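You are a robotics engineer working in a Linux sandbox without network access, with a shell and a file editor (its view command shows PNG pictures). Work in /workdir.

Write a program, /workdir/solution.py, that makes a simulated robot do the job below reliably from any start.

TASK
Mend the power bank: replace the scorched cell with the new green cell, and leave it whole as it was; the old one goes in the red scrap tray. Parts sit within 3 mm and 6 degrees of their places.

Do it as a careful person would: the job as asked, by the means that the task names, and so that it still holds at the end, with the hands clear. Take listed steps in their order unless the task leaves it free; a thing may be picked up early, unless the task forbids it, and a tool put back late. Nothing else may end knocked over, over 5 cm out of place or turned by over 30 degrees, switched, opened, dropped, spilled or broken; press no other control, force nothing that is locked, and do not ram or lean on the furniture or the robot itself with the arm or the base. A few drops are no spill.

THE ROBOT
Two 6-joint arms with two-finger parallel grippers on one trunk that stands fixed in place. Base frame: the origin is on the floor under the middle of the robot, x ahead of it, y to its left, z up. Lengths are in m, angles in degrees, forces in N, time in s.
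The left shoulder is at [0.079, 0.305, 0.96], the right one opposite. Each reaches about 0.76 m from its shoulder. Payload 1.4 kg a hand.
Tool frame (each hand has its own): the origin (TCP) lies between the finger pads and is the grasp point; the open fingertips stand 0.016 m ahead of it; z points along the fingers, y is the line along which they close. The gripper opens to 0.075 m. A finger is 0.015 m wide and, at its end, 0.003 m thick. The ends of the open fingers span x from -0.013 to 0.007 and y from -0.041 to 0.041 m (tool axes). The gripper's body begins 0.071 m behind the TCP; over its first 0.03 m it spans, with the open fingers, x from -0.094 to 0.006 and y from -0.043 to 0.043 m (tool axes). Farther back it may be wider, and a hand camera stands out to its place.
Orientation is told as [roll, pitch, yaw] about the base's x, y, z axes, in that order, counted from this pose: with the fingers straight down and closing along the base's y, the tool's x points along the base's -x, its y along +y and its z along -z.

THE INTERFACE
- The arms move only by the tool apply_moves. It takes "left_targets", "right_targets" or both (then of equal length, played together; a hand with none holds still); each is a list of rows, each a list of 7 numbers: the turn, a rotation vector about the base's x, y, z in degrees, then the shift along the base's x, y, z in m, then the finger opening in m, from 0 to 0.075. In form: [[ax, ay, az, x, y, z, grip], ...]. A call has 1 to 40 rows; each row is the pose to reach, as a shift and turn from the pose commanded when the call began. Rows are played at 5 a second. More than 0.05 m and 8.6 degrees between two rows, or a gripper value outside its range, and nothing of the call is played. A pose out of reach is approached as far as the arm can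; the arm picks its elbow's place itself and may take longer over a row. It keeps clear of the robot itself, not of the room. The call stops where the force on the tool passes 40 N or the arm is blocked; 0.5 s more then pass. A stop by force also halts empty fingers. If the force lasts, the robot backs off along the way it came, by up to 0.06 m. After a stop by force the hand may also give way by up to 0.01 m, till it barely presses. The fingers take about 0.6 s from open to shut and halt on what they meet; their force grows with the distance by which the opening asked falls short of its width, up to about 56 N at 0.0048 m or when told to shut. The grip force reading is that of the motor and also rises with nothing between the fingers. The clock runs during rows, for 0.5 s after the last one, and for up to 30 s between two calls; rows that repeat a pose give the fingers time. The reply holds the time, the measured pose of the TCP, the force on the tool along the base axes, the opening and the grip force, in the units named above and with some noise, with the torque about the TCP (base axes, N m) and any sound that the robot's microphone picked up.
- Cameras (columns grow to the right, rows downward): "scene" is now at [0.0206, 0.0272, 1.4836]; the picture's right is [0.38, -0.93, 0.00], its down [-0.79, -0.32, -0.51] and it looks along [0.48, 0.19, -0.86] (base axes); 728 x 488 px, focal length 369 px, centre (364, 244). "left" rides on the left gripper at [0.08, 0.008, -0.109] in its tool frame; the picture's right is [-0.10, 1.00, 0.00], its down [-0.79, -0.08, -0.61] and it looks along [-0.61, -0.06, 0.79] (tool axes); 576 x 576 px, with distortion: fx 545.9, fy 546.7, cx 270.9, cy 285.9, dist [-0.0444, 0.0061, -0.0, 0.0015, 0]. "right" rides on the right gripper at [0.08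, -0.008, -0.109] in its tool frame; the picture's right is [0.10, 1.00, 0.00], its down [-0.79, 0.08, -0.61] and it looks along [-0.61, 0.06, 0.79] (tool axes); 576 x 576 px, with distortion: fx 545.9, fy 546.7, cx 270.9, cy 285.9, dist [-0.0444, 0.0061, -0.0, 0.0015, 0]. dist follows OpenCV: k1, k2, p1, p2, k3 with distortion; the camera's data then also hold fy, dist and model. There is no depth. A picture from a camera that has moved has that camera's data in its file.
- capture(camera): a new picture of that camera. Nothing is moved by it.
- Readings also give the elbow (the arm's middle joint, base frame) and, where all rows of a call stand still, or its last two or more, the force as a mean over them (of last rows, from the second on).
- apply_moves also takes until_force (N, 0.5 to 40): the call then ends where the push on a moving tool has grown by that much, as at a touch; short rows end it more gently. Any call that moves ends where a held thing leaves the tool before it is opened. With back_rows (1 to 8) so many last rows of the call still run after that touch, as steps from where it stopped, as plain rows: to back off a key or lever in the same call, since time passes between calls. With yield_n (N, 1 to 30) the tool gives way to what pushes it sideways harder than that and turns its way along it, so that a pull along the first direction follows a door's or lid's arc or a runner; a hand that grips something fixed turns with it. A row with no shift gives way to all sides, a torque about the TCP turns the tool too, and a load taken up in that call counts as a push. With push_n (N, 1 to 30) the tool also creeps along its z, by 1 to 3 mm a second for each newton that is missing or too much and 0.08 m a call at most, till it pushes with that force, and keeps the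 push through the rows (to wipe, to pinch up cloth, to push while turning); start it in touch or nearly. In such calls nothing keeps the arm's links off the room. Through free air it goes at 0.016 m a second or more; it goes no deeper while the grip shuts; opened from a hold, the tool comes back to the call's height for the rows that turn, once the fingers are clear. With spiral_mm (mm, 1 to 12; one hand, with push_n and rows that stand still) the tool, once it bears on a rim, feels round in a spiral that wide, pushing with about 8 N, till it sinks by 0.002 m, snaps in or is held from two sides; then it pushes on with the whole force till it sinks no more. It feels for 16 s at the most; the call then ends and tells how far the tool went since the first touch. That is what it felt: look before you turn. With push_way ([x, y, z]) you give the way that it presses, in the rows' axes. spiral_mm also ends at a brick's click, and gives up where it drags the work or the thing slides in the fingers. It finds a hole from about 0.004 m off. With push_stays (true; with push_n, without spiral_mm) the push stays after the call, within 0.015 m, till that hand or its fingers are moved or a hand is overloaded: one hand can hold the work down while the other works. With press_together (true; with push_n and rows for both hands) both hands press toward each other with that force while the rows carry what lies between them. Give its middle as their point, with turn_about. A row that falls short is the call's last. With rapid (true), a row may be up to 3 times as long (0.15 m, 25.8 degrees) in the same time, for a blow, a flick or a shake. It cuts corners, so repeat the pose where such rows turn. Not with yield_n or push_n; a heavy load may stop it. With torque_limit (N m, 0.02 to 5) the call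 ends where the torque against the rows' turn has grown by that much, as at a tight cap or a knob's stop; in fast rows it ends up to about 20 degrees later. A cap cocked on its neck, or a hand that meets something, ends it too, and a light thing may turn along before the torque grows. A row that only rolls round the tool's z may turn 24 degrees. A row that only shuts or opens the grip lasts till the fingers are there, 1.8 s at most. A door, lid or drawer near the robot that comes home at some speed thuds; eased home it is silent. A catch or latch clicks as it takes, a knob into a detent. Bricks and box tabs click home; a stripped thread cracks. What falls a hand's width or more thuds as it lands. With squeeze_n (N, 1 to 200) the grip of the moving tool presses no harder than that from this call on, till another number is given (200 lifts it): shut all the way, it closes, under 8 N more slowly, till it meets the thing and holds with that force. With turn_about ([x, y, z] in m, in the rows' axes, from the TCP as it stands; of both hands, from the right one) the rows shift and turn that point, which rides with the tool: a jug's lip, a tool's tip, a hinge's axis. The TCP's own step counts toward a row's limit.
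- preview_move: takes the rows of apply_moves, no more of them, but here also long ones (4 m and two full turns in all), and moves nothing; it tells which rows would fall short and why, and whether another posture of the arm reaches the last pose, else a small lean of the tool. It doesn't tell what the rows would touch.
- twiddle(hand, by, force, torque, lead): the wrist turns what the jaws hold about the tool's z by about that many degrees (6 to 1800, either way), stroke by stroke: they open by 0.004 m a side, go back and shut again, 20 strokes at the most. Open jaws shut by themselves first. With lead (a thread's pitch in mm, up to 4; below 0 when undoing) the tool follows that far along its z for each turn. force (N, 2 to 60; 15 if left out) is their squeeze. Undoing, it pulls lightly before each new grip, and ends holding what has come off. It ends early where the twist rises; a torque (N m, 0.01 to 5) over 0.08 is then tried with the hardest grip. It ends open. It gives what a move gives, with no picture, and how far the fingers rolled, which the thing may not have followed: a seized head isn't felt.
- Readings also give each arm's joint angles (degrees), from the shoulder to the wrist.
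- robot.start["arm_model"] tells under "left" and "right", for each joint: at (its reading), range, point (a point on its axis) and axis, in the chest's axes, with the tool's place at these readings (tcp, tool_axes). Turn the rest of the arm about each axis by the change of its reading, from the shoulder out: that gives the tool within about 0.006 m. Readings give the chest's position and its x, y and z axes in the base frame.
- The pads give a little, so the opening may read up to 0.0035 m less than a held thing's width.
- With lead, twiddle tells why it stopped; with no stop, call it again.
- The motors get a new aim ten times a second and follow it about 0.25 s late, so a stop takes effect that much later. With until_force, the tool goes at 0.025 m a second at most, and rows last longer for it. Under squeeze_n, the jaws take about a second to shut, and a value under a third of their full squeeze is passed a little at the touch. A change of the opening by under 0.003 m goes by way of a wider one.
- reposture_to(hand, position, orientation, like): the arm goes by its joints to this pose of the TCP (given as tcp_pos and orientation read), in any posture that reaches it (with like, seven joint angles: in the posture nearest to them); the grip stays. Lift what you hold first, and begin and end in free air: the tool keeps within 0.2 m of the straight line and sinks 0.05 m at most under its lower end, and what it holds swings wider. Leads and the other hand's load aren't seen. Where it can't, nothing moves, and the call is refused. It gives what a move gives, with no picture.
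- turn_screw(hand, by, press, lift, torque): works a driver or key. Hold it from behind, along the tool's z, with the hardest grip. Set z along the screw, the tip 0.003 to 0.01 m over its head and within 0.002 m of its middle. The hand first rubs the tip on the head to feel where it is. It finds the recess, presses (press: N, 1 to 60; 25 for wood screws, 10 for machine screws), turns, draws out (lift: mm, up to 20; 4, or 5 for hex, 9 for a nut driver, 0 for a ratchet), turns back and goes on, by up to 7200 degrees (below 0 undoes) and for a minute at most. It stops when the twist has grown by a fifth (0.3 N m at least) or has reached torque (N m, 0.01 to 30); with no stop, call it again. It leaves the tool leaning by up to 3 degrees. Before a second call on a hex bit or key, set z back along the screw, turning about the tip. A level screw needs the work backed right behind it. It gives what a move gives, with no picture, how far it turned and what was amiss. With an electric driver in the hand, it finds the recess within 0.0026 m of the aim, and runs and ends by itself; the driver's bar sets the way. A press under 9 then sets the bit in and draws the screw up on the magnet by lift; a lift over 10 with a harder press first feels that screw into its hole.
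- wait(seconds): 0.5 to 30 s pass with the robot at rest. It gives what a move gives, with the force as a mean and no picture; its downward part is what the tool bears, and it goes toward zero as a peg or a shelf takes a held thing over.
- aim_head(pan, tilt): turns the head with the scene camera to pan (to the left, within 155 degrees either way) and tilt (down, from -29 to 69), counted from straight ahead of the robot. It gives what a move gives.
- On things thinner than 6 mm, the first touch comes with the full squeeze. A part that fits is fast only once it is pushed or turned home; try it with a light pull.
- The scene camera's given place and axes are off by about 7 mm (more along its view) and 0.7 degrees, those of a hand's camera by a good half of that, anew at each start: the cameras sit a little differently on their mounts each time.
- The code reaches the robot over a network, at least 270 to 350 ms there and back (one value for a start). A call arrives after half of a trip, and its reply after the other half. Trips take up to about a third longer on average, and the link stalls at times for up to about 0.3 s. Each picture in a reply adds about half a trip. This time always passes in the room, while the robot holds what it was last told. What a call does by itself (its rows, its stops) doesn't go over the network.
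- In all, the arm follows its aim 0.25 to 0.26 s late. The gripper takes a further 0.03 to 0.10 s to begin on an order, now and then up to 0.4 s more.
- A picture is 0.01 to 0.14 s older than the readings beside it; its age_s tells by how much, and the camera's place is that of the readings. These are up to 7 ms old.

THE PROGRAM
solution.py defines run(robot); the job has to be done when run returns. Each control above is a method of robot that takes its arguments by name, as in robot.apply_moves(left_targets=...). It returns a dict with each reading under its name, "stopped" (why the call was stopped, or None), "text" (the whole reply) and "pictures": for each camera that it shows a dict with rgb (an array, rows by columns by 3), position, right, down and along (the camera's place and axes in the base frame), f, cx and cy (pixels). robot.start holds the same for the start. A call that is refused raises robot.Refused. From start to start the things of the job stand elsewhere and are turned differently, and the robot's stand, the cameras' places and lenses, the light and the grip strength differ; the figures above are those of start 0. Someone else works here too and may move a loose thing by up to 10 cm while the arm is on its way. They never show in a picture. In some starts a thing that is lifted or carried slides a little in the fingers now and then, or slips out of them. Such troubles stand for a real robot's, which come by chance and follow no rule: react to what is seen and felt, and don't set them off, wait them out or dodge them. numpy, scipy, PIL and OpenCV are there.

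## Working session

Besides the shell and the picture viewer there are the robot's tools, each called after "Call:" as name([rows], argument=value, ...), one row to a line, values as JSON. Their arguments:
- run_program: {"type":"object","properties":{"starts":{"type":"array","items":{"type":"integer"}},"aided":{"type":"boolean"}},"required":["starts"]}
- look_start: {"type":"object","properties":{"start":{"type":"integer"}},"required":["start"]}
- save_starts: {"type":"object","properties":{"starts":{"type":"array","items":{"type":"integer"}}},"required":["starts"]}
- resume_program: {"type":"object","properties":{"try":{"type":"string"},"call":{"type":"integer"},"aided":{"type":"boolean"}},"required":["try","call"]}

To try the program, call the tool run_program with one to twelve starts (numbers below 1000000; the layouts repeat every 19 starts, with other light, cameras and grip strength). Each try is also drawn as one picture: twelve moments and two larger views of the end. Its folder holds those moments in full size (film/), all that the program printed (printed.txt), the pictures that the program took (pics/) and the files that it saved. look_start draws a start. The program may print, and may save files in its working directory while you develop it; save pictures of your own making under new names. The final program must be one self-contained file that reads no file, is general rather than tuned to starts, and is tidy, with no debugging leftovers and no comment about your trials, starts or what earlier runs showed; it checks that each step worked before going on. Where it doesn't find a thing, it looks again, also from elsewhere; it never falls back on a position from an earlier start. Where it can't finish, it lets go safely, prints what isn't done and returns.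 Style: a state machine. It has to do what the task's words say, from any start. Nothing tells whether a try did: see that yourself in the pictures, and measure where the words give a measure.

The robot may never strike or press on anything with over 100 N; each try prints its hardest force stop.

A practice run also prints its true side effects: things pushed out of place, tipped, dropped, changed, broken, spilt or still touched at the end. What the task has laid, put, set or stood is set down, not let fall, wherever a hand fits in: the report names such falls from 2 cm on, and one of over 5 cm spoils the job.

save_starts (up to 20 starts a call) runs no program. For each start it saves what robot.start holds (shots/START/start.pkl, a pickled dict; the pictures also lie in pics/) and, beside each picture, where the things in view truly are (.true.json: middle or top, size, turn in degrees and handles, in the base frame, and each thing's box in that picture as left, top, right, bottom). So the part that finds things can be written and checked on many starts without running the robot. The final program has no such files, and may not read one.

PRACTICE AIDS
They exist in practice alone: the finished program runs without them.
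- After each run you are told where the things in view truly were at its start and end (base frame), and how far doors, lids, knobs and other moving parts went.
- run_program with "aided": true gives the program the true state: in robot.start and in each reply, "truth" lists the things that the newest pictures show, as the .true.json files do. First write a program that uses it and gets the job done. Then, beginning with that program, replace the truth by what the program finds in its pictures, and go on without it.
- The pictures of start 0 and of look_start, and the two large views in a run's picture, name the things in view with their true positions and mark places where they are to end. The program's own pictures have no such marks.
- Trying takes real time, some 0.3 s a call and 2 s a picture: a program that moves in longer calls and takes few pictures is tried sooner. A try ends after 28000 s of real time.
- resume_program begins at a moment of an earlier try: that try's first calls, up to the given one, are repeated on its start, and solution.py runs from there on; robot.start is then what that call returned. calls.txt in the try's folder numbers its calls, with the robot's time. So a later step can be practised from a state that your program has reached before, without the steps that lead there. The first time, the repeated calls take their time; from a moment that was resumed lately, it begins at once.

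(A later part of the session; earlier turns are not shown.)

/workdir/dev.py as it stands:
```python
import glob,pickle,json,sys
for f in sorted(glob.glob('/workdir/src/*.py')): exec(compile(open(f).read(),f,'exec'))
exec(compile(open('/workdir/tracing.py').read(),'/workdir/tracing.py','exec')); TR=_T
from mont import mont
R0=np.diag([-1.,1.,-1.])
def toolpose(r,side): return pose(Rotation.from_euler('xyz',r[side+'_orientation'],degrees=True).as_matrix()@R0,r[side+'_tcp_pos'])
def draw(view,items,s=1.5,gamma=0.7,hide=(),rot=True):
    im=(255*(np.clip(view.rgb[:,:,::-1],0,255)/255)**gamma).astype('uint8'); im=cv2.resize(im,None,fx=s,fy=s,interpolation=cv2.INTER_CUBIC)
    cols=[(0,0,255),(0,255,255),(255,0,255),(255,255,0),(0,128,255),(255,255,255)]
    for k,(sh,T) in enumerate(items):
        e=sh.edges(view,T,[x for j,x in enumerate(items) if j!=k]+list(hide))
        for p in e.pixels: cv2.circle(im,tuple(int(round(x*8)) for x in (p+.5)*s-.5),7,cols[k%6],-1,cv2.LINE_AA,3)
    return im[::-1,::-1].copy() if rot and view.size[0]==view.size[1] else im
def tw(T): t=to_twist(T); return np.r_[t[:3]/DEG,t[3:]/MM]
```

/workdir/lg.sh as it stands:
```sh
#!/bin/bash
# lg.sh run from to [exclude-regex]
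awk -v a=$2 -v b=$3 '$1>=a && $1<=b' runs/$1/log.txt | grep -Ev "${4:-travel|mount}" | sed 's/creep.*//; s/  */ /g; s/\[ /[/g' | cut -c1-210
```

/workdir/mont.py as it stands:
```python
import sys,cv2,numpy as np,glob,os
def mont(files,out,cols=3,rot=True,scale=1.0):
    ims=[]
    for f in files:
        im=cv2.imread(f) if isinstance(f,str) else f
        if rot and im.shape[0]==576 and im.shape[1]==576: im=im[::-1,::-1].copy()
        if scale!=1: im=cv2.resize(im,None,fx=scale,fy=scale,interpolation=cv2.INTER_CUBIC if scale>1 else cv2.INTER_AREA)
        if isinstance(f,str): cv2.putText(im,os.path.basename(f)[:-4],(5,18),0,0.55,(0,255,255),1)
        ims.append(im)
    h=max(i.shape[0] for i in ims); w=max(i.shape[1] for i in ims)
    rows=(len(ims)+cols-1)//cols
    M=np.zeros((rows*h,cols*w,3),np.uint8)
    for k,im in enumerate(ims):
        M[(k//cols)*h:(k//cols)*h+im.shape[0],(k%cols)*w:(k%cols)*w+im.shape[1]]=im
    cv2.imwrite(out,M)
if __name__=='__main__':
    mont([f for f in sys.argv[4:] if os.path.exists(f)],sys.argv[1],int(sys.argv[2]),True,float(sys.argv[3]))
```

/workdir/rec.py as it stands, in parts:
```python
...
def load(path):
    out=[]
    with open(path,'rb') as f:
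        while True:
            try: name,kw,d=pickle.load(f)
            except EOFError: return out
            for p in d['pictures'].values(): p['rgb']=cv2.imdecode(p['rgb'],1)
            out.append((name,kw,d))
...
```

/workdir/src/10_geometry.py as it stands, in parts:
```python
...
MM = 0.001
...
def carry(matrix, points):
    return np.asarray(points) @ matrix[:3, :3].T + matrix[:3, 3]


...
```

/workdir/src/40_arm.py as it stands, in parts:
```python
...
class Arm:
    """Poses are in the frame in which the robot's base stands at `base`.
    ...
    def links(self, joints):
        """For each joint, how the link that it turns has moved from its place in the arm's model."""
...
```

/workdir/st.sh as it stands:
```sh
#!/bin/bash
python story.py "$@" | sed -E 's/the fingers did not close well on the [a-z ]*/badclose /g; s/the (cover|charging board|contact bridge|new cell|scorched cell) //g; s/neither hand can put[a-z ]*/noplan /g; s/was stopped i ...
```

Call:
run_program(starts=[212,215,216,217,218,219,220,221,222,224,226,229], aided=true)

```text
start 212: the program ran to its end; ended at 706 s after 319 calls; force stops 0; side effects: none; picture: runs/025_start212/film.png
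truly, at the start (base frame, m): new green cell middle [0.29, -0.147, 0.763], turned 127.0 degrees; blue cover middle [0.48, -0.03, 0.807], turned -90.0 degrees; red scrap tray top [0.4, 0.17, 0.734], turned -90.0 degrees; red scrap tray middle [0.4, 0.17, 0.742], turned -90.0 degrees; white cell holder middle [0.41, -0.21, 0.739], turned -90.0 degrees
truly, at the end (base frame, m): blue cover middle [0.48, -0.03, 0.807], turned -90.0 degrees; red scrap tray top [0.4, 0.17, 0.734], turned -90.0 degrees; white cell holder middle [0.41, -0.21, 0.739], turned -90.0 degrees; red scrap tray middle [0.4, 0.17, 0.742], turned -90.0 degrees
left 0

start 215: the program ran to its end; ended at 680 s after 296 calls; force stops 0; side effects: none; picture: runs/025_start215/film.png
truly, at the start (base frame, m): new green cell middle [0.43, 0.131, 0.763], turned 168.0 degrees; blue cover middle [0.431, 0.247, 0.807], turned -45.0 degrees; red scrap tray top [0.233, 0.332, 0.734], turned -45.0 degrees; red scrap tray middle [0.233, 0.332, 0.742], turned -45.0 degrees; power bank leaflet middle [0.635, 0.406, 0.863], turned -64.0 degrees; red column knob middle [0.124, 0.654, 0.739], turned -45.0 degrees; silver lens adapter middle [0.064, 0.594, 0.742], turned -45.0 degrees; zoom lens middle [0.007, 0.651, 0.776], turned -45.0 degrees; blue camera middle [0.067, 0.711, 0.75], turned -45.0 degrees; white cell holder middle [0.509, 0.071, 0.739], turned -45.0 degrees
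truly, at the end (base frame, m): blue cover middle [0.431, 0.247, 0.807], turned -45.0 degrees
left 0

start 216: the program ran to its end; ended at 733 s after 232 calls; force stops 0; side effects: pb worn was dropped, not set down; picture: runs/025_start216/film.png
truly, at the start (base frame, m): new green cell middle [0.33, 0.456, 0.763], turned 105.0 degrees; blue cover middle [0.396, 0.353, 0.807], turned -45.0 degrees; red scrap tray top [0.198, 0.438, 0.734], turned -45.0 degrees; red scrap tray middle [0.198, 0.438, 0.742], turned -45.0 degrees; white cell holder middle [0.474, 0.177, 0.739], turned -45.0 degrees
truly, at the end (base frame, m): green cell middle [0.374, 0.376, 0.783], turned -45.0 degrees; green cell middle [0.389, 0.361, 0.783], turned -45.0 degrees; new green cell middle [0.33, 0.456, 0.763], turned 105.0 degrees; green cell middle [0.418, 0.331, 0.783], turned -45.0 degrees; orange contact bridge middle [0.387, 0.55, 0.734], turned -45.0 degrees; charging board middle [0.56, 0.235, 0.738], turned -45.0 degrees; blue cover middle [0.337, 0.226, 0.769], turned -45.0 degrees; scorched cell middle [0.252, 0.277, 0.739], turned 7.0 degrees; red scrap tray top [0.198, 0.438, 0.734], turned -45.0 degrees; red scrap tray middle [0.198, 0.438, 0.742], turned -45.0 degrees
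left 5

start 217: the program ran to its end; ended at 539 s after 193 calls; force stops 0; side effects: none; picture: runs/025_start217/film.png
truly, at the start (base frame, m): new green cell middle [0.582, 0.304, 0.763], turned 3.0 degrees; blue cover middle [0.431, 0.389, 0.807], turned -45.0 degrees; red scrap tray top [0.233, 0.474, 0.734], turned -45.0 degrees; red scrap tray middle [0.233, 0.474, 0.742], turned -45.0 degrees; zoom lens middle [0.007, 0.792, 0.776], turned -45.0 degrees; small monitor middle [0.219, 0.834, 0.775], turned -45.0 degrees; blue camera middle [0.067, 0.852, 0.75], turned -45.0 degrees
truly, at the end (base frame, m): green cell middle [0.409, 0.411, 0.783], turned -45.0 degrees; green cell middle [0.424, 0.396, 0.783], turned -45.0 degrees; new green cell middle [0.582, 0.304, 0.763], turned 3.0 degrees; green cell middle [0.454, 0.367, 0.783], turned -45.0 degrees; charging board middle [0.41, 0.502, 0.738], turned 15.0 degrees; scorched cell middle [0.439, 0.381, 0.783], turned -45.0 degrees; power bank leaflet middle [0.667, 0.548, 0.863], turned -55.0 degrees
left 7

start 218: the program ran to its end; ended at 1340 s after 440 calls; force stops 0; side effects: none; picture: runs/025_start218/film.png
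truly, at the start (base frame, m): new green cell middle [0.571, 0.231, 0.763], turned 94.0 degrees; blue cover middle [0.396, 0.354, 0.807], turned -45.0 degrees; red scrap tray top [0.198, 0.438, 0.734], turned -45.0 degrees; red scrap tray middle [0.198, 0.438, 0.742], turned -45.0 degrees; silver lens adapter middle [0.028, 0.7, 0.742], turned -45.0 degrees; zoom lens middle [-0.028, 0.757, 0.776], turned -45.0 degrees; blue camera middle [0.032, 0.817, 0.75], turned -45.0 degrees
truly, at the end (base frame, m): blue cover middle [0.396, 0.072, 0.745], turned 114.0 degrees
left 1

start 219: the program ran to its end; ended at 324 s after 136 calls; force stops 0; side effects: none; picture: runs/025_start219/film.png
truly, at the start (base frame, m): new green cell middle [0.606, 0.275, 0.763], turned 98.0 degrees; blue cover middle [0.502, 0.247, 0.807], turned -45.0 degrees; red scrap tray top [0.457, 0.122, 0.734], turned 162.0 degrees; red scrap tray middle [0.457, 0.122, 0.742], turned 162.0 degrees; silver lens adapter middle [0.134, 0.594, 0.742], turned -45.0 degrees; white cell holder middle [0.58, 0.071, 0.739], turned -45.0 degrees; red column knob middle [0.194, 0.654, 0.739], turned -45.0 degrees; small monitor middle [0.29, 0.693, 0.775], turned -45.0 degrees
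truly, at the end (base frame, m): new green cell middle [0.607, 0.276, 0.763], turned 98.0 degrees; green cell middle [0.524, 0.225, 0.783], turned -45.0 degrees
left 4

start 220: the program ran to its end; ended at 891 s after 363 calls; force stops 0; side effects: none; picture: runs/025_start220/film.png
truly, at the start (base frame, m): new green cell middle [0.489, 0.32, 0.763], turned -81.0 degrees; blue cover middle [0.431, 0.247, 0.807], turned -45.0 degrees; red scrap tray top [0.353, 0.195, 0.734], turned -60.0 degrees; power bank leaflet middle [0.556, 0.483, 0.863], turned -43.0 degrees; red scrap tray middle [0.353, 0.195, 0.742], turned -60.0 degrees; red column knob middle [0.124, 0.654, 0.739], turned -45.0 degrees; silver lens adapter middle [0.064, 0.594, 0.742], turned -45.0 degrees; zoom lens middle [0.007, 0.651, 0.776], turned -45.0 degrees; blue camera middle [0.067, 0.711, 0.75], turned -45.0 degrees; white cell holder middle [0.509, 0.071, 0.739], turned -45.0 degrees
truly, at the end (base frame, m): blue cover middle [0.431, 0.247, 0.807], turned -45.0 degrees; scorched cell middle [0.353, 0.195, 0.767], turned -41.0 degrees; red scrap tray top [0.353, 0.195, 0.734], turned -60.0 degrees; power bank leaflet middle [0.558, 0.484, 0.863], turned -42.0 degrees; red scrap tray middle [0.353, 0.195, 0.742], turned -60.0 degrees
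left 0

start 221: the program ran to its end; ended at 888 s after 315 calls; force stops 0; side effects: none; picture: runs/025_start221/film.png
truly, at the start (base frame, m): new green cell middle [0.578, 0.287, 0.763], turned 108.0 degrees; blue cover middle [0.431, 0.318, 0.807], turned -45.0 degrees; red scrap tray top [0.233, 0.403, 0.734], turned -45.0 degrees; red scrap tray middle [0.233, 0.403, 0.742], turned -45.0 degrees; white cell holder middle [0.509, 0.141, 0.739], turned -45.0 degrees; power bank leaflet middle [0.626, 0.455, 0.863], turned -41.0 degrees
truly, at the end (base frame, m): blue cover middle [0.259, 0.238, 0.745], turned -85.0 degrees
left 1

start 222: the program ran to its end; ended at 677 s after 300 calls; force stops 0; side effects: none; picture: runs/025_start222/film.png
truly, at the start (base frame, m): new green cell middle [0.366, -0.136, 0.763], turned 108.0 degrees; blue cover middle [0.48, -0.03, 0.807], turned -90.0 degrees; red scrap tray top [0.4, 0.17, 0.734], turned -90.0 degrees; white cell holder middle [0.41, -0.21, 0.739], turned -90.0 degrees; red scrap tray middle [0.4, 0.17, 0.742], turned -90.0 degrees
truly, at the end (base frame, m): new green cell middle [0.48, -0.041, 0.783], turned 108.0 degrees; blue cover middle [0.48, -0.03, 0.807], turned -90.0 degrees; red scrap tray top [0.4, 0.17, 0.734], turned -90.0 degrees; white cell holder middle [0.41, -0.21, 0.739], turned -90.0 degrees; red scrap tray middle [0.4, 0.17, 0.742], turned -90.0 degrees
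left 0

start 224: the program ran to its end; ended at 652 s after 215 calls; force stops 0; side effects: none; picture: runs/025_start224/film.png
truly, at the start (base frame, m): new green cell middle [0.449, -0.176, 0.763], turned 121.0 degrees; blue cover middle [0.53, -0.18, 0.807], turned -90.0 degrees; red scrap tray top [0.45, 0.02, 0.734], turned -90.0 degrees; red scrap tray middle [0.45, 0.02, 0.742], turned -90.0 degrees; white cell holder middle [0.46, -0.36, 0.739], turned -90.0 degrees
truly, at the end (base frame, m): new green cell middle [0.449, -0.176, 0.763], turned 121.0 degrees; charging board middle [0.433, -0.382, 0.741], turned 90.0 degrees; blue cover middle [0.346, -0.18, 0.769], turned -90.0 degrees; red scrap tray top [0.45, 0.02, 0.734], turned -90.0 degrees; white cell holder middle [0.464, -0.362, 0.739], turned -90.0 degrees; red column knob middle [0.6, 0.325, 0.739], turned -90.0 degrees; red scrap tray middle [0.45, 0.02, 0.742], turned -90.0 degrees
left 7

start 226: the program ran to its end; ended at 226 s after 70 calls; force stops 0; side effects: none; picture: runs/025_start226/film.png
truly, at the start (base frame, m): new green cell middle [0.405, -0.122, 0.763], turned -22.0 degrees; blue cover middle [0.48, -0.13, 0.807], turned -90.0 degrees; red scrap tray top [0.4, 0.07, 0.734], turned -90.0 degrees; white cell holder middle [0.41, -0.31, 0.739], turned -90.0 degrees; red scrap tray middle [0.4, 0.07, 0.742], turned -90.0 degrees; power bank leaflet middle [0.668, -0.146, 0.863], turned -93.0 degrees
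truly, at the end (base frame, m): new green cell middle [0.405, -0.122, 0.763], turned -22.0 degrees; charging board middle [0.425, -0.19, 0.738], turned -80.0 degrees; blue cover middle [0.301, -0.131, 0.769], turned -90.0 degrees; red scrap tray top [0.4, 0.07, 0.734], turned -90.0 degrees; white cell holder middle [0.41, -0.31, 0.739], turned -90.0 degrees; red scrap tray middle [0.4, 0.07, 0.742], turned -90.0 degrees
left 7

start 229: the program ran to its end; ended at 849 s after 373 calls; force stops 0; side effects: none; picture: runs/025_start229/film.png
truly, at the start (base frame, m): new green cell middle [0.495, 0.121, 0.763], turned 28.0 degrees; blue cover middle [0.48, -0.03, 0.807], turned -90.0 degrees; red scrap tray top [0.354, -0.076, 0.734], turned 15.0 degrees; red scrap tray middle [0.354, -0.076, 0.742], turned 15.0 degrees; white cell holder middle [0.41, -0.21, 0.739], turned -90.0 degrees
truly, at the end (base frame, m): new green cell middle [0.48, -0.04, 0.783], turned 58.0 degrees; blue cover middle [0.48, -0.03, 0.807], turned -90.0 degrees; red scrap tray top [0.354, -0.076, 0.734], turned 15.0 degrees; white cell holder middle [0.41, -0.21, 0.739], turned -90.0 degrees; red scrap tray middle [0.354, -0.076, 0.742], turned 15.0 degrees
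left 0
```

```bash
cd /workdir; for s in 216 217 218 219 221 224 226; do ./st.sh 025_start$s | cut -c1-900; done
```

```text
# 025_start216 cpu 204 
  89 DROP scorched cell [-173 -47 116] !93 slip !109 the left arm was kept from its goal
# 025_start217 cpu 369 
  44 DROP charging board [-70 39 118] !47 slip (-y40 m0.66 [-92 72 8]) l8>-y40 SHOVE@64 (-y41 m0.92 [-53 125 8]) l3>+z0 SHOVE@80 (-y41 m0.88 [-25 109 8]) l4>+z0 SHOVE@95 (-y0 m0.74 [-6 95 10]) l36>-y0 (-y0 m0.88 [-134 84 11]) l0>+z0 SHOVE@138 (-y41 m0.91 [-129 79 9]) l0>+z0 SHOVE@153 (-y41 m0.91 [-119 74 8]) l0>+z0 SHOVE@169 (-y41 m0.91 [-108 66 8]) l40>-y0 !189 badclose !192 there is no clear way for the left arm
# 025_start218 cpu 572 (+z0 m0.83 [22 -130 40]) l3>+z0 
  51 DROP charging board [-165 39 83] !55 slip (+z0 m0.88 [-165 38 10]) l2>+z0 (+z0 m0.64 [-174 -62 39]) l2>+z0 
  238 DROP cover [-2 -13 163] !242 slip (-y0 m0.97 [-185 20 15]) l5>-z33 !273 gone (-y19 m0.78 [-205 -1 28]) l8>-z21 SHOVE@285 (-z0 m0.59 [2 -155 38]) l40>-z0 (-z0 m0.57 [177 -167 39]) l31>-x0 !346 the left arm  10 (left hand) (+y0 m0.70 [145 -126 15]) l6>+y0 SHOVE@363 (+y0 m0.67 [216 -151 15]) l10>-z24 SHOVE@377 !381 slip (+y0 m0.89 [199 -199 18]) l16>-z41 !396 gone (+y0 m0.90 [199 -199 18]) l16>-z33 (+y0 m0.88 [199 -199 17]) l18>-z33 (+y0 m0.90 [199 -199 18]) l17>-z41 (+y0 m0.90 [199 -199 18]) l19>-z33 !435 a place is out of the left arm's reach
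# 025_start219 cpu 65 
  45 DROP charging board [-141 96 109] !49 slip (+z0 m0.90 [-142 91 9]) l1>+z0 (+z0 m0.55 [59 -118 38]) l2>+z0 !131 the way is out of the left arm's reach
# 025_start221 cpu 640 !64 badclose 
  103 DROP scorched cell [-34 -19 143] !107 slip (-y0 m0.86 [-49 -56 9]) l43>+x0 (+x0 m0.66 [-194 -60 14]) l2>+z0 
  252 DROP cover [-5 -85 132] !256 slip (+z1 m0.49 [-61 -97 38]) l1>+z0 !271 gone (+y6 m0.71 [-46 -84 22]) l21>-z19 (+y0 m0.73 [-48 -158 14]) l7>-z33 SHOVE@290 !293 slip (-y0 m0.63 [-64 -179 14]) !303 noplan (-y0 m0.63 [-65 -178 14]) (-y0 m0.64 [-65 -178 14])
# 025_start224 cpu 404 
  47 DROP charging board [103 -115 79] !51 slip (-y40 m0.93 [96 -98 9]) r0>+z0 SHOVE@66 (-y41 m0.95 [99 -110 8]) r0>+z0 SHOVE@81 (-y0 m0.87 [106 -129 10]) r32>-y0 (-y0 m0.91 [96 -137 10]) r0>+z0 SHOVE@122 (-y40 m0.96 [104 -139 8]) r0>+z0 SHOVE@137 (-y41 m0.96 [116 -139 8]) r0>+z0 SHOVE@154 (-y41 m0.95 [148 -138 9]) r1>+z0 SHOVE@170 (-y41 m0.90 [178 -133 8]) r2>+z0 SHOVE@188 (-y0 m0.78 [196 -114 10]) r2>+z0 SHOVE@204 (-y0 m0.78 [201 -97 10]) !213 noplan 
# 025_start226 cpu 71 
  44 DROP charging board [34 -32 118] !48 slip (-y40 m0.77 [59 -55 7]) !58 noplan (-y40 m0.80 [60 -54 7]) (-y40 m0.79 [60 -54 7])
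```

```bash
cd /workdir && ./lg.sh 025_start219 126 132 'mount' | cut -c1-190 | head -40; ./lg.sh 025_start216 98 116 'mount|==' | cut -c1-190 | head -30
```

```text
 126 mv l 4 t 300.2 [51.5 93.3 65.3] F [6.8, 0.0, 0.0] gap 39.9 0.0 
 127 mv l 2 t 301.5 [51.3 92.7 63.5] F [2.0, -0.9, 0.0] gap 39.9 0.2 
 128 mv l 2 t 302.8 [50. 93.5 63.2] F [3.2, -0.2, 0.1] gap 39.9 0.0 
 129 mv l 2 t 304.2 [49.9 94.1 67. ] F [-7.4, 0.4, 0.0] gap 39.9 0.0 
 130 mv l 2 t 305.4 [50.4 94.4 65.1] F [1.3, 0.2, -0.2] gap 39.9 0.0 
 130 == grasp new cell in the power bank cpu 65
 131 mv l 5 t 307.5 [50.4 94.6 64.8] F [-0.9, -0.3, -0.3] gap 17.0 30.2 
 131 too high 0.25
 131 == lift new cell in the power bank cpu 65
 131 TROUBLE the way is out of the left arm's reach
 131 == recover new cell in the power bank cpu 65
 131 == lift new cell in the power bank cpu 65
 131 TROUBLE the way is out of the left arm's reach
 131 == recover new cell in the power bank cpu 65
 131 == lift new cell in the power bank cpu 65
 131 TROUBLE the way is out of the left arm's reach
 131 == recover new cell in the power bank cpu 65
 131 == lift new cell in the power bank cpu 65
 131 TROUBLE the way is out of the left arm's reach
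 131 == recover new cell in the power bank cpu 65
 131 == lift new cell in the power bank cpu 65
 131 TROUBLE the way is out of the left arm's reach
 131 == recover new cell in the power bank cpu 65
 131 == lift new cell in the power bank cpu 65
 131 TROUBLE the way is out of the left arm's reach
 131 == recover new cell in the power bank cpu 65
 131 == lift new cell in the power bank cpu 65
 131 TROUBLE the way is out of the left arm's reach
 131 == recover new cell in the power bank cpu 65
 131 == lift new cell in the power bank cpu 65
 131 TROUBLE the way is out of the left arm's reach
 131 == recover new cell in the power bank cpu 65
 131 == lift new cell in the power bank cpu 65
 131 TROUBLE the way is out of the left arm's reach
 131 == recover new cell in the power bank cpu 65
 131 == lift new cell in the power bank cpu 65
 131 TROUBLE the way is out of the left arm's reach
 131 == recover new cell in the power bank cpu 65
 131 == lift new cell in the power bank cpu 65
 131 TROUBLE the way is out of the left arm's reach
 99 head vise 0.77 66.06
 99 measure scrap tray True 0.98 9 [-0. 0.01 -0.07 -0.41 0. 0. ] mid [-203.4 -80.39 11.94] TRUE [-200.11 -79.9 12. ] yaw 0.0 tilt 0
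 99 measure cover True 0.84 34 [0.01 -0.08 -0.87 0.85 -0.03 -0.09] mid [50.07 -130.96 39.4 ] TRUE [48.08 -131.52 39. ] yaw 0.0 tilt 0
 99 measure charging board False 0.65 30 [0.06 0.01 -0.46 -3.18 -4.2 -0.2 ] mid [198.7 28.13 9.42] TRUE [199.4 32.53 8. ] yaw 0.0 tilt 0
 99 sightings charging board | +z0 s1.27 m0.65 [199. 28. 9.] | +z0 s1.25 m0.65 [199. 29. 9.] TRUE [199.4 32.53 8. ] yaw 0.0 tilt 0
 99 measure contact bridge False 0.59 23 [0.01 -0. 0.55 2.96 -3.15 -0.1 ] mid [-145.11 130.34 8. ] TRUE [-145.66 132.94 4. ] yaw 0.0 tilt 0
 99 sightings contact bridge | +z0 s1.24 m0.61 [-145. 130. 8.] | +z0 s1.23 m0.59 [-145. 133. 5.] TRUE [-145.66 132.94 4. ] yaw 0.0 tilt 0
 99 measure new cell True 0.86 7 [-0.02 -0. 0. 0.33 0.55 0.02] mid [-118.73 27.96 32.67] TRUE [-119.5 26.16 33. ] yaw 150.0 tilt 0
 101 head vise 0.76 66.07
 101 sightings scorched cell TRUE [-48.08 -155.56 9. ] yaw 52.0 tilt 90
 101 travel left 0.03 [42.91 15.12 15.54]
 102 mv l 21 t 239.4 [-215.2 -57.6 117.4] F [0.1, 0.4, -1.2] gap 75.0 0.0 
 103 vise 0.47 37 corr [-0. -0.25 0.15 1.35 0.13 -0.23] 
 103 sightings scorched cell TRUE [-48.08 -155.56 9. ] yaw 52.0 tilt 90
 103 travel left 0.83 [15.27 7.47 7.97]
 104 mv l 10 t 246.7 [-301. -40.5 120.3] F [1.5, 0.0, -0.9] gap 75.0 0.1 
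 105 vise 0.0 0 corr [-0. 0. -0. 0. -0. -0.] 
 105 sightings scorched cell TRUE [-48.08 -155.56 9. ] yaw 52.0 tilt 90
 105 travel left 0.57 [8.73 8.73 27.86]
 106 mv l 13 t 254.5 [-179.6 -38.7 112.9] F [-0.3, 0.3, -1.1] gap 75.0 0.1 
 107 vise 0.74 247 corr [-0.19 -0.65 -0.08 0.76 -0.66 -1.88] 
 107 sightings scorched cell TRUE [-48.08 -155.56 9. ] yaw 52.0 tilt 90
 107 travel left 1.53 [26.67 0.06 0.06]
 108 mv l 40 t 266.9 [-222.7 -100.3 141.5] F [-1.6, -0.5, 1.6] gap 75.0 0.0 
 109 mv l 3 t 267.9 [-218.5 -116.6 132.2] F [-0.3, -0.2, 0.9] gap 75.0 0.1 
 109 TROUBLE the left arm was kept from its goal
 109 travel left 0.08 [13.71 13.71 42.55]
 110 mv l 13 t 271.7 [-251.9 -61.8 278.4] F [0.4, -0.2, -0.5] gap 75.0 0.1 
 112 head vise 0.76 65.84
 112 sightings scorched cell TRUE [-48.08 -155.56 9. ] yaw 52.0 tilt 90
```

```bash
cd /workdir && awk '$1>=115 && $1<=126' runs/025_start219/log.txt | grep -E "plan|vise|measure|travel" | sed 's/  */ /g' | cut -c1-200; python - <<'EOF'
import pickle,glob,numpy as np
s=pickle.load(open(glob.glob('shots/*/start.pkl')[0],'rb')); print(s['arm_model']['left']['range'])
import re,collections
C=collections.Counter(); J=[]
for f in glob.glob('runs/02[2-5]*/rec.pkl'):
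    with open(f,'rb') as h:
        while True:
            try: l=pickle.load(h)
            except EOFError: break
            r=l[2]
            if 'left_joint angles' in r: J+= [r['left_joint angles'],r['right_joint angles']]
            for t in r.get('text','').splitlines():
                if 'reach' in t: print(f[5:17],t[:260],r['left_joint angles'],r['right_joint angles'])
print(np.percentile(J,[0,.1,1,99,99.9,100],axis=0).round())
EOF
```

```text
 115 vise 0.83 74 corr [ 0.11 0.05 -0.04 -0.24 0.27 -0.34] creep [-0.28 -0.54 0.26] q [ 24. 38. 87. 41. 88. -14.]
 115 measure scrap tray True 0.92 86 [ 0.41 0.14 -1.88 0.3 -0.81 -1.43] mid [ 58.93 -119.67 10.37] TRUE [ 56.57 -120.21 12. ] yaw 207.0 tilt 0
 121 vise 0.84 115 corr [ 0.12 -0.05 0.04 0.42 0.51 -0.27] creep [-0.18 -0.65 0.06] q [ 24. 32. 95. 38. 88. -14.]
 121 measure scorched cell False 0.53 54 [ 0.05 -0.04 -0.52 -0.1 1.35 0.48] mid [ 59.36 -118.01 38.29] TRUE [ 60.1 -118.09 37. ] yaw 8.0 tilt 0
 121 plan new cell 1.91 left tool z [ 0.25 0.07 -0.97] at [ 4.98 -0. 63.99] goal +z0 [ 0. 0. 180. 10. 0. 21.]
 121 travel left 0.02 [23.46 17.91 34.13]
 123 vise 0.78 174 corr [ 0.22 -0.03 0.24 -0.85 1.06 0.98] creep [-0.17 -0.41 0.15] q [ 1. 54. 55. 58. 83. -29.]
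 123 measure new cell True 0.75 68 [ -0.21 0.22 -0.21 -7.72 -10.14 0.01] mid [54.4 92.85 32.71] TRUE [53.74 93.34 33. ] yaw 143.0 tilt 0
 125 vise 0.57 69 corr [ 0.58 0.35 0.21 -3.79 -0.07 6.31] creep [ 0.05 -0.35 0.1 ] q [ 2. 68. 39. 60. 83. -28.]
 125 measure new cell False 0.62 70 [-0.08 0.02 -0.51 0.07 -2.32 1.46] mid [53.74 95.02 34.19] TRUE [53.74 93.34 33. ] yaw 143.0 tilt 0
[[-148.0, 173.0], [-88.0, 118.0], [0.0, 0.0], [2.0, 175.0], [-88.0, 88.0], [2.0, 178.0], [-118.0, 118.0]]
025_start216 left hand out of reach, approached as far as the arm can: row 1 (row 1: the arm would meet the robot's body; short by 0.004 m and 1.0 degrees) [-57.4, 14.2, 0.0, 125.4, 62.1, 86.9, 3.9] [13.6, -8.6, 0.0, 104.6, 75.6, 90.0, 0.0]
025_start216 left hand out of reach, approached as far as the arm can: row 1 (row 1: the arm would meet the robot's body; short by 0.006 m and 1.0 degrees) [-57.5, 14.0, 0.0, 125.3, 62.2, 86.9, 3.9] [13.6, -8.6, 0.0, 104.6, 75.6, 90.0, 0.0]
025_start216 left hand out of reach, approached as far as the arm can: row 1 (row 1: the arm would meet the robot's body; short by 0.004 m and 1.0 degrees) [-57.7, 14.1, 0.0, 125.6, 61.9, 87.0, 4.0] [13.6, -8.6, 0.0, 104.6, 75.6, 90.0, 0.0]
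025_start216 left hand out of reach, approached as far as the arm can: row 1 (row 1: the arm would meet the robot's body; short by 0.026 m and 3.0 degrees) [-57.5, 14.0, 0.0, 125.3, 62.1, 87.0, 4.5] [13.6, -8.6, 0.0, 104.6, 75.6, 90.0, 0.0]
025_start216 left hand out of reach, approached as far as the arm can: row 1 (row 1: the arm would meet the robot's body; short by 0.004 m and 1.0 degrees) [-57.3, 14.4, 0.0, 125.2, 62.2, 86.9, 4.2] [13.6, -8.6, 0.0, 104.6, 75.6, 89.9, 0.0]
025_start216 left hand out of reach, approached as far as the arm can: row 1 (row 1: the arm would meet the robot's body; short by 0.004 m and 1.0 degrees) [-57.4, 14.5, 0.0, 125.2, 62.2, 87.1, 4.1] [13.6, -8.6, 0.0, 104.6, 75.6, 89.9, 0.0]
025_start216 left hand out of reach, approached as far as the arm can: row 1 (row 1: the arm would meet the robot's body; short by 0.004 m and 1.0 degrees) [-57.3, 14.2, 0.0, 125.4, 62.2, 87.0, 4.1] [13.6, -8.6, 0.0, 104.6, 75.6, 89.9, -0.1]
025_start216 left hand out of reach, approached as far as the arm can: row 1 (row 1: the arm would meet the robot's body; short by 0.006 m and 1.0 degrees) [-57.4, 14.1, 0.0, 125.1, 62.3, 87.1, 4.2] [13.6, -8.6, 0.0, 104.6, 75.6, 89.9, -0.1]
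025_start216 left hand out of reach, approached as far as the arm can: row 1 (row 1: the arm would meet the robot's body; short by 0.004 m and 1.0 degrees) [-57.7, 14.0, 0.0, 125.2, 62.2, 87.0, 4.3] [13.6, -8.6, 0.0, 104.6, 75.5, 89.9, -0.1]
025_start216 left hand out of reach, approached as far as the arm can: row 1 (row 1: the arm would meet the robot's body; short by 0.004 m and 1.0 degrees) [-57.5, 14.2, 0.0, 125.3, 62.3, 87.1, 4.3] [13.6, -8.6, 0.0, 104.6, 75.5, 89.9, -0.1]
025_start216 left hand out of reach, approached as far as the arm can: row 1 (row 1: the arm would meet the robot's body; short by 0.004 m and 1.0 degrees) [-57.1, 14.3, 0.0, 125.1, 62.5, 87.1, 4.0] [13.6, -8.6, 0.0, 104.6, 75.5, 89.9, -0.1]
025_start216 left hand out of reach, approached as far as the arm can: row 1 (row 1: the arm would meet the robot's body; short by 0.006 m and 1.0 degrees) [-57.4, 14.4, 0.0, 125.2, 62.4, 87.1, 4.1] [13.6, -8.6, 0.0, 104.6, 75.5, 89.9, -0.1]
[[ -74.  -18.    0.   27.  -45.   32. -109.]
 [ -65.  -11.    0.   33.  -26.   40. -102.]
 [ -54.   -9.    0.   44.   14.   56.  -90.]
 [  54.   67.    0.  142.   77.   99.   90.]
 [  62.   72.    0.  155.   86.  122.  105.]
 [  68.   74.    0.  159.   88.  143.  113.]]
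```

```bash
cd /workdir && grep -A12 "^def topples" old/src_ctx6/30_things.py; ./lg.sh 025_start224 58 72 'mount|travel' | cut -c1-190; python mont.py v/a.png 4 0.45 runs/025_start224/f0058.jpg runs/025_start224/f006[0-5].jpg runs/025_start224/f007[2-4].jpg
```

```text
def topples():
    """A fingertip tips a strip that stands on its edge back onto its underside."""
    side, hinge = turn(-X * 90 * DEG), np.array([0, -10.8, 0]) * MM
    for grasp in pinches((0, 5, 20), 0, (-20, 0, 20), 0, side):
        way = [shift(z=-push * MM) @ inv(grasp.hold) for push in range(0, 22, 2)]
        yield Shove(Y, way, turn_about(hinge, -X * 90 * DEG), 4 * MM, grasp.cost)


def somersaults(thickness):
    """The fingers lead one end of an overturned strip over the other, which they keep pressed on the table."""
    end, hinge = np.array([44, 0, 4]) * MM, np.array([-54, 0, 4.5]) * MM
    for grasp in pinches((44, 0, 7), 21.4, (-28, 28), 0, OVERTURNED):
        if grasp.hold[2, 0] < 0:
 59 head vise 0.76 55.6
 59 sightings charging board TRUE [96. -98. 8.] yaw 17.0 tilt 131
 60 mv r 23 t 144.9 [209.4 -138. 105.4] F [0.6, -1.0, 0.1] gap 75.0 0.1 
 61 vise 0.71 175 corr [0.14 0.31 -0.07 -1.57 -0.93 -0.08] 
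 61 sightings charging board | -y40 s1.11 m0.93 [96. -98. 9.] | -y38 s0.95 m0.91 [98. -99. 10.] TRUE [96. -98. 8.] yaw 17.0 tilt 131
 61 == next_step charging board on the table cpu 28
 61 == choose charging board on the table cpu 28
 61 plan charging board 0.0 right tool z [0. 0. -1.] at [-1. -24.95 11.27] goal +z0 [0. -0. 16. 104. -124. 0.]
 61 == approach charging board on the table cpu 29
 62 mv r 29 t 158.1 [73. -86.7 83.3] F [-0.5, -0.4, 1.0] gap 4.5 0.1 
 63 vise 0.9 235 corr [0.62 -0.46 -0.02 -0.42 0.5 -0.63] 
 63 measure charging board True 0.74 134 [0.81 -0.18 -0.19 -0.02 1.31 1.68] mid [96.22 -97.97 6.75] TRUE [96. -98. 8.] yaw 17.0 tilt 131
 64 mv r 7 t 161.3 [85.5 -82.6 39. ] F [-0.5, 0.3, -0.2] gap 4.5 0.0 
 65 vise 0.85 122 corr [0. -0.17 -0.03 -0.08 -0.27 1.16] 
 65 measure charging board True 0.78 148 [0.32 -0.1 -0.07 -0.01 0.62 0.11] mid [96.27 -98.26 6.24] TRUE [96. -98. 8.] yaw 17.0 tilt 131
 66 mv r 4 t 163.8 [89.5 -81.5 23.2] F [-0.4, 0.4, 0.9] gap 4.5 0.0 
 66 == shove charging board on the table cpu 30
 67 mv r 20 t 168.8 [99.8 -115.2 27.8] F [0.4, -0.9, -0.5] gap 4.5 0.0 
 68 mv r 2 t 170.0 [99.8 -114.9 27.7] F [0.9, 0.2, -0.2] gap 4.5 0.1 
 69 mv r 5 t 171.9 [99.6 -114.8 27.7] F [-0.1, 0.5, 0.4] gap 4.5 0.1 
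 70 mv r 8 t 174.4 [86.1 -120.4 74.1] F [-1.0, 0.4, -0.7] gap 4.5 0.0 
 70 == look_again charging board on the table cpu 31
 71 mv r 20 t 179.3 [252.6 -286.9 283.4] F [0.1, -0.1, -1.6] gap 4.5 0.0 
 71 == recover charging board on the table cpu 31
 71 == next_step charging board on the table cpu 31
 71 == search charging board on the table cpu 31
```

View /workdir/v/a.png

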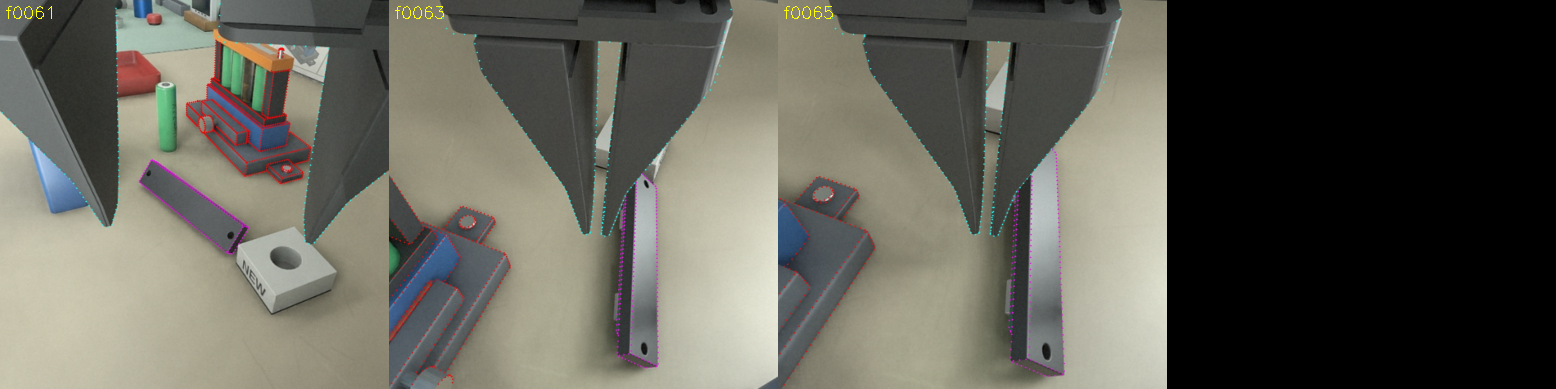

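```bash
cd /workdir && export OMP_NUM_THREADS=1 OPENBLAS_NUM_THREADS=1 && python - <<'EOF'
from dev import *
import types
s=pickle.load(open(glob.glob('shots/*/start.pkl')[0],'rb')); a=Arm(types.SimpleNamespace(start=s),'left')
for e in (10,14,18,22,28,34,40,50,60):
    L=list(a.links(np.radians([0,50,e,50,90,0]))); print(e,round(np.linalg.norm(carry(L[3],a.pivots[3])-carry(L[1],a.pivots[1]))/MM,1),end=' | ')
EOF
echo; ./lg.sh 025_start221 260 304 'mount|travel|==|vise' | cut -c1-175 | grep -v "take_stock" | head -50
```

```text
10 516.0 | 14 516.2 | 18 515.9 | 22 514.9 | 28 512.3 | 34 508.2 | 40 502.8 | 50 490.7 | 60 474.8 | 
 260 mv l 23 t 566.7 [-267.2 -59.8 281.2] F [0.4, 0.5, 0.1] gap 51.8 0.0 
 262 measure scrap tray True 0.95 14 [-0.01 -0.01 0.13 -10.99 3.23 0.05] mid [-204.34 -77.76 8.11] TRUE [-200.11 -79.9 12. ] yaw 0.0 tilt 0
 264 sightings cover | +z0 s0.73 m0.46 [-44. -96. 39.] | -x0 s0.73 m0.59 [-49. -106. 58.] TRUE [-47.38 -84.15 23. ] yaw -33.0 tilt 84
 265 mv l 23 t 581.8 [-96.3 -96.8 124.5] F [0.1, 0.0, -0.2] gap 74.9 0.0 
 266 sightings cover TRUE [-47.38 -84.15 23. ] yaw -33.0 tilt 84
 267 mv l 18 t 594.6 [-61.4 -145. 125.4] F [0.2, -0.3, -0.1] gap 74.9 0.1 
 268 sightings cover | +z1 s0.76 m0.49 [-61. -97. 38.] | -z1 s0.64 m0.57 [-61. -97. 38.] TRUE [-47.38 -84.15 23. ] yaw -33.0 tilt 84
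 268 plan cover 0.74 left tool z [0.2 -0.12 -0.97] at [-4.98 0. 66.99] goal +z0 [0. 0. 0. 0. 0. 38.]
 269 mv l 25 t 611.0 [-91.4 -79.7 116.4] F [-0.3, -0.1, -0.7] gap 51.8 0.1 
 270 measure cover False 0.21 36 [-0.03 -0.01 2.45 -3.66 1.28 -0.27] mid [-63.22 -94.21 37.78] TRUE [-47.38 -84.15 23. ] yaw -33.0 tilt 84
 270 sightings cover | +y6 s0.92 m0.76 [-46. -85. 22.] | -y6 s0.78 m0.76 [-46. -84. 22.] TRUE [-47.38 -84.15 23. ] yaw -33.0 tilt 84
 271 mv l 5 t 620.0 [-111.8 -65.2 159. ] F [-0.4, 0.2, -0.3] gap 51.8 0.1 
 271 TROUBLE the cover is not where it was
 272 mv l 29 t 626.8 [-266.4 -61.7 280.6] F [-0.3, -1.1, -0.3] gap 51.8 0.1 
 274 sightings cover | +y6 s1.12 m0.91 [-48. -85. 22.] | +y7 s0.97 m0.91 [-48. -86. 22.] TRUE [-47.38 -84.15 23. ] yaw -33.0 tilt 84
 275 mv l 26 t 639.6 [-100.3 -73.1 106.3] F [0.1, 0.5, -0.4] gap 74.6 0.1 
 276 sightings cover | +y6 s0.76 m0.71 [-46. -84. 22.] | +y6 s0.76 m0.71 [-46. -84. 22.] TRUE [-47.38 -84.15 23. ] yaw -33.0 tilt 84
 276 plan cover 20.98 left tool z [-0.36 -0.15 -0.92] at [1.71 23.78 32.61] goal -z19 [156. -45. -12. -57. -108. 82.]
 277 mv l 14 t 653.7 [-31.9 -64.9 102.7] F [0.8, -0.5, -0.6] gap 68.8 0.0 
 278 measure cover False 0.12 24 [0.31 -5.01 0.62 2.2 1.09 8.67] mid [-51.75 -91.03 22.02] TRUE [-48.79 -159.1 15. ] yaw -38.0 tilt 90
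 278 sightings cover | +y0 s0.87 m0.67 [-49. -159. 15.] | -y0 s0.79 m0.65 [-49. -159. 15.] TRUE [-48.79 -159.1 15. ] yaw -38.0 tilt 90
 279 mv l 5 t 662.8 [-26. -49.2 148.4] F [-0.4, 0.1, -0.1] gap 68.8 0.1 
 279 TROUBLE the cover is not where it was
 280 mv l 29 t 669.7 [-267. -60.6 280. ] F [0.8, 0.4, 0.2] gap 68.8 0.0 
 282 sightings cover | +y0 s1.06 m0.79 [-49. -161. 15.] | +y0 s1.06 m0.78 [-49. -161. 15.] TRUE [-48.79 -159.1 15. ] yaw -38.0 tilt 90
 283 mv l 26 t 681.5 [-83.7 -149.8 107.4] F [1.1, 0.0, -0.3] gap 74.6 0.0 
 284 sightings cover | +y0 s0.91 m0.73 [-48. -158. 14.] | +y0 s0.90 m0.72 [-48. -158. 14.] TRUE [-48.79 -159.1 15. ] yaw -38.0 tilt 90
 284 plan cover 6.71 left tool z [-0.46 -0.32 -0.83] at [1.71 23.12 25.84] goal -z33 [140. -48. -13. -54. -165. 72.]
 285 mv l 14 t 693.3 [-24.5 -119.1 86.2] F [0.0, -0.7, 0.2] gap 54.4 0.0 
 286 measure cover True 0.72 124 [-0.03 -0.05 -0.21 1.93 0.81 1.38] mid [-47.52 -160.57 14.49] TRUE [-48.79 -159.1 15. ] yaw -38.0 tilt 90
 287 mv l 7 t 696.5 [-34.5 -141.5 49.7] F [-3.1, 2.0, 0.8] gap 54.4 0.1 
 288 measure cover False 0.7 123 [0.26 -0.17 0.41 0.01 0.77 2.99] mid [-49.43 -162.87 15.09] TRUE [-51.62 -161.93 15. ] yaw -38.0 tilt 90
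 288 sightings cover | +y0 s1.01 m0.70 [-49. -163. 15.] | +y0 s0.99 m0.70 [-49. -163. 15.] TRUE [-51.62 -161.93 15. ] yaw -38.0 tilt 90
 289 mv l 4 t 708.3 [-41.8 -152.2 38. ] F [-0.5, 1.1, -0.2] gap 54.4 0.1 
 290 mv l 2 t 709.5 [-40.9 -153.3 38. ] F [0.9, 0.3, -0.5] gap 54.4 0.0 
 291 mv l 17 t 713.9 [-62.2 -181.6 78.6] F [0.2, 0.7, 1.1] gap 54.4 0.1 
 292 mv l 5 t 716.1 [-61.4 -181.4 80.3] F [2.7, -0.7, -1.0] gap 0.0 1.7 
 292 too high 3.34
 293 mv l 8 t 718.6 [-60.7 -181.5 99.3] F [-0.4, 0.3, 0.2] gap 0.0 1.7 
 293 TROUBLE the cover slipped out of the fingers
 294 mv l 2 t 719.9 [-58.5 -181.3 101.6] F [0.6, -0.2, -0.8] gap 0.0 2.3 
 295 mv l 5 t 721.8 [-58.8 -181.1 102. ] F [-0.2, -0.7, -0.1] gap 24.0 0.0 
 296 mv l 8 t 724.3 [-45.8 -155.9 146.2] F [-1.0, 0.2, 0.2] gap 24.0 0.1 
 297 mv l 31 t 731.5 [-266.9 -59. 281.1] F [1.4, 0.3, 1.0] gap 24.0 0.0 
 299 measure scrap tray True 0.97 14 [-0.01 -0.01 -0.53 -0.42 0.58 -0.01] mid [-204.76 -77.19 8.11] TRUE [-200.11 -79.9 12. ] yaw 0.0 tilt 0
 301 sightings cover | -y0 s1.21 m0.88 [-67. -181. 15.] | +y0 s1.19 m0.90 [-66. -181. 15.] TRUE [-65.05 -178.19 15. ] yaw -40.0 tilt 90
 302 mv l 30 t 745.6 [-105.9 -145.7 100.8] F [0.9, 1.2, 0.6] gap 74.9 0.1 
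 303 sightings cover | -y0 s0.62 m0.63 [-64. -179. 14.] | -z0 s0.58 m0.46 [-123. -143. 39.] TRUE [-65.05 -178.19 15. ] yaw -40.0 tilt 90
 303 plan cover NONE
 303 TROUBLE neither hand can put the cover in the power bank
```

```bash
cd /workdir && python mont.py v/a.png 4 0.45 runs/025_start221/f0{266,286,288,303}.jpg runs/025_start218/f0{283,361,375,389}.jpg; ls runs/025_start218/f0[23]*.jpg | sed 's/.*f0//; s/.jpg//' | tr '\n' ' '
```

```text
201 207 209 211 214 216 225 227 229 235 237 248 250 252 254 256 258 260 262 264 266 268 270 272 276 278 280 283 290 292 295 305 307 309 311 317 319 321 331 333 335 338 343 345 352 354 356 358 360 370 372 374 376 387 389 391 393 395 399 
```

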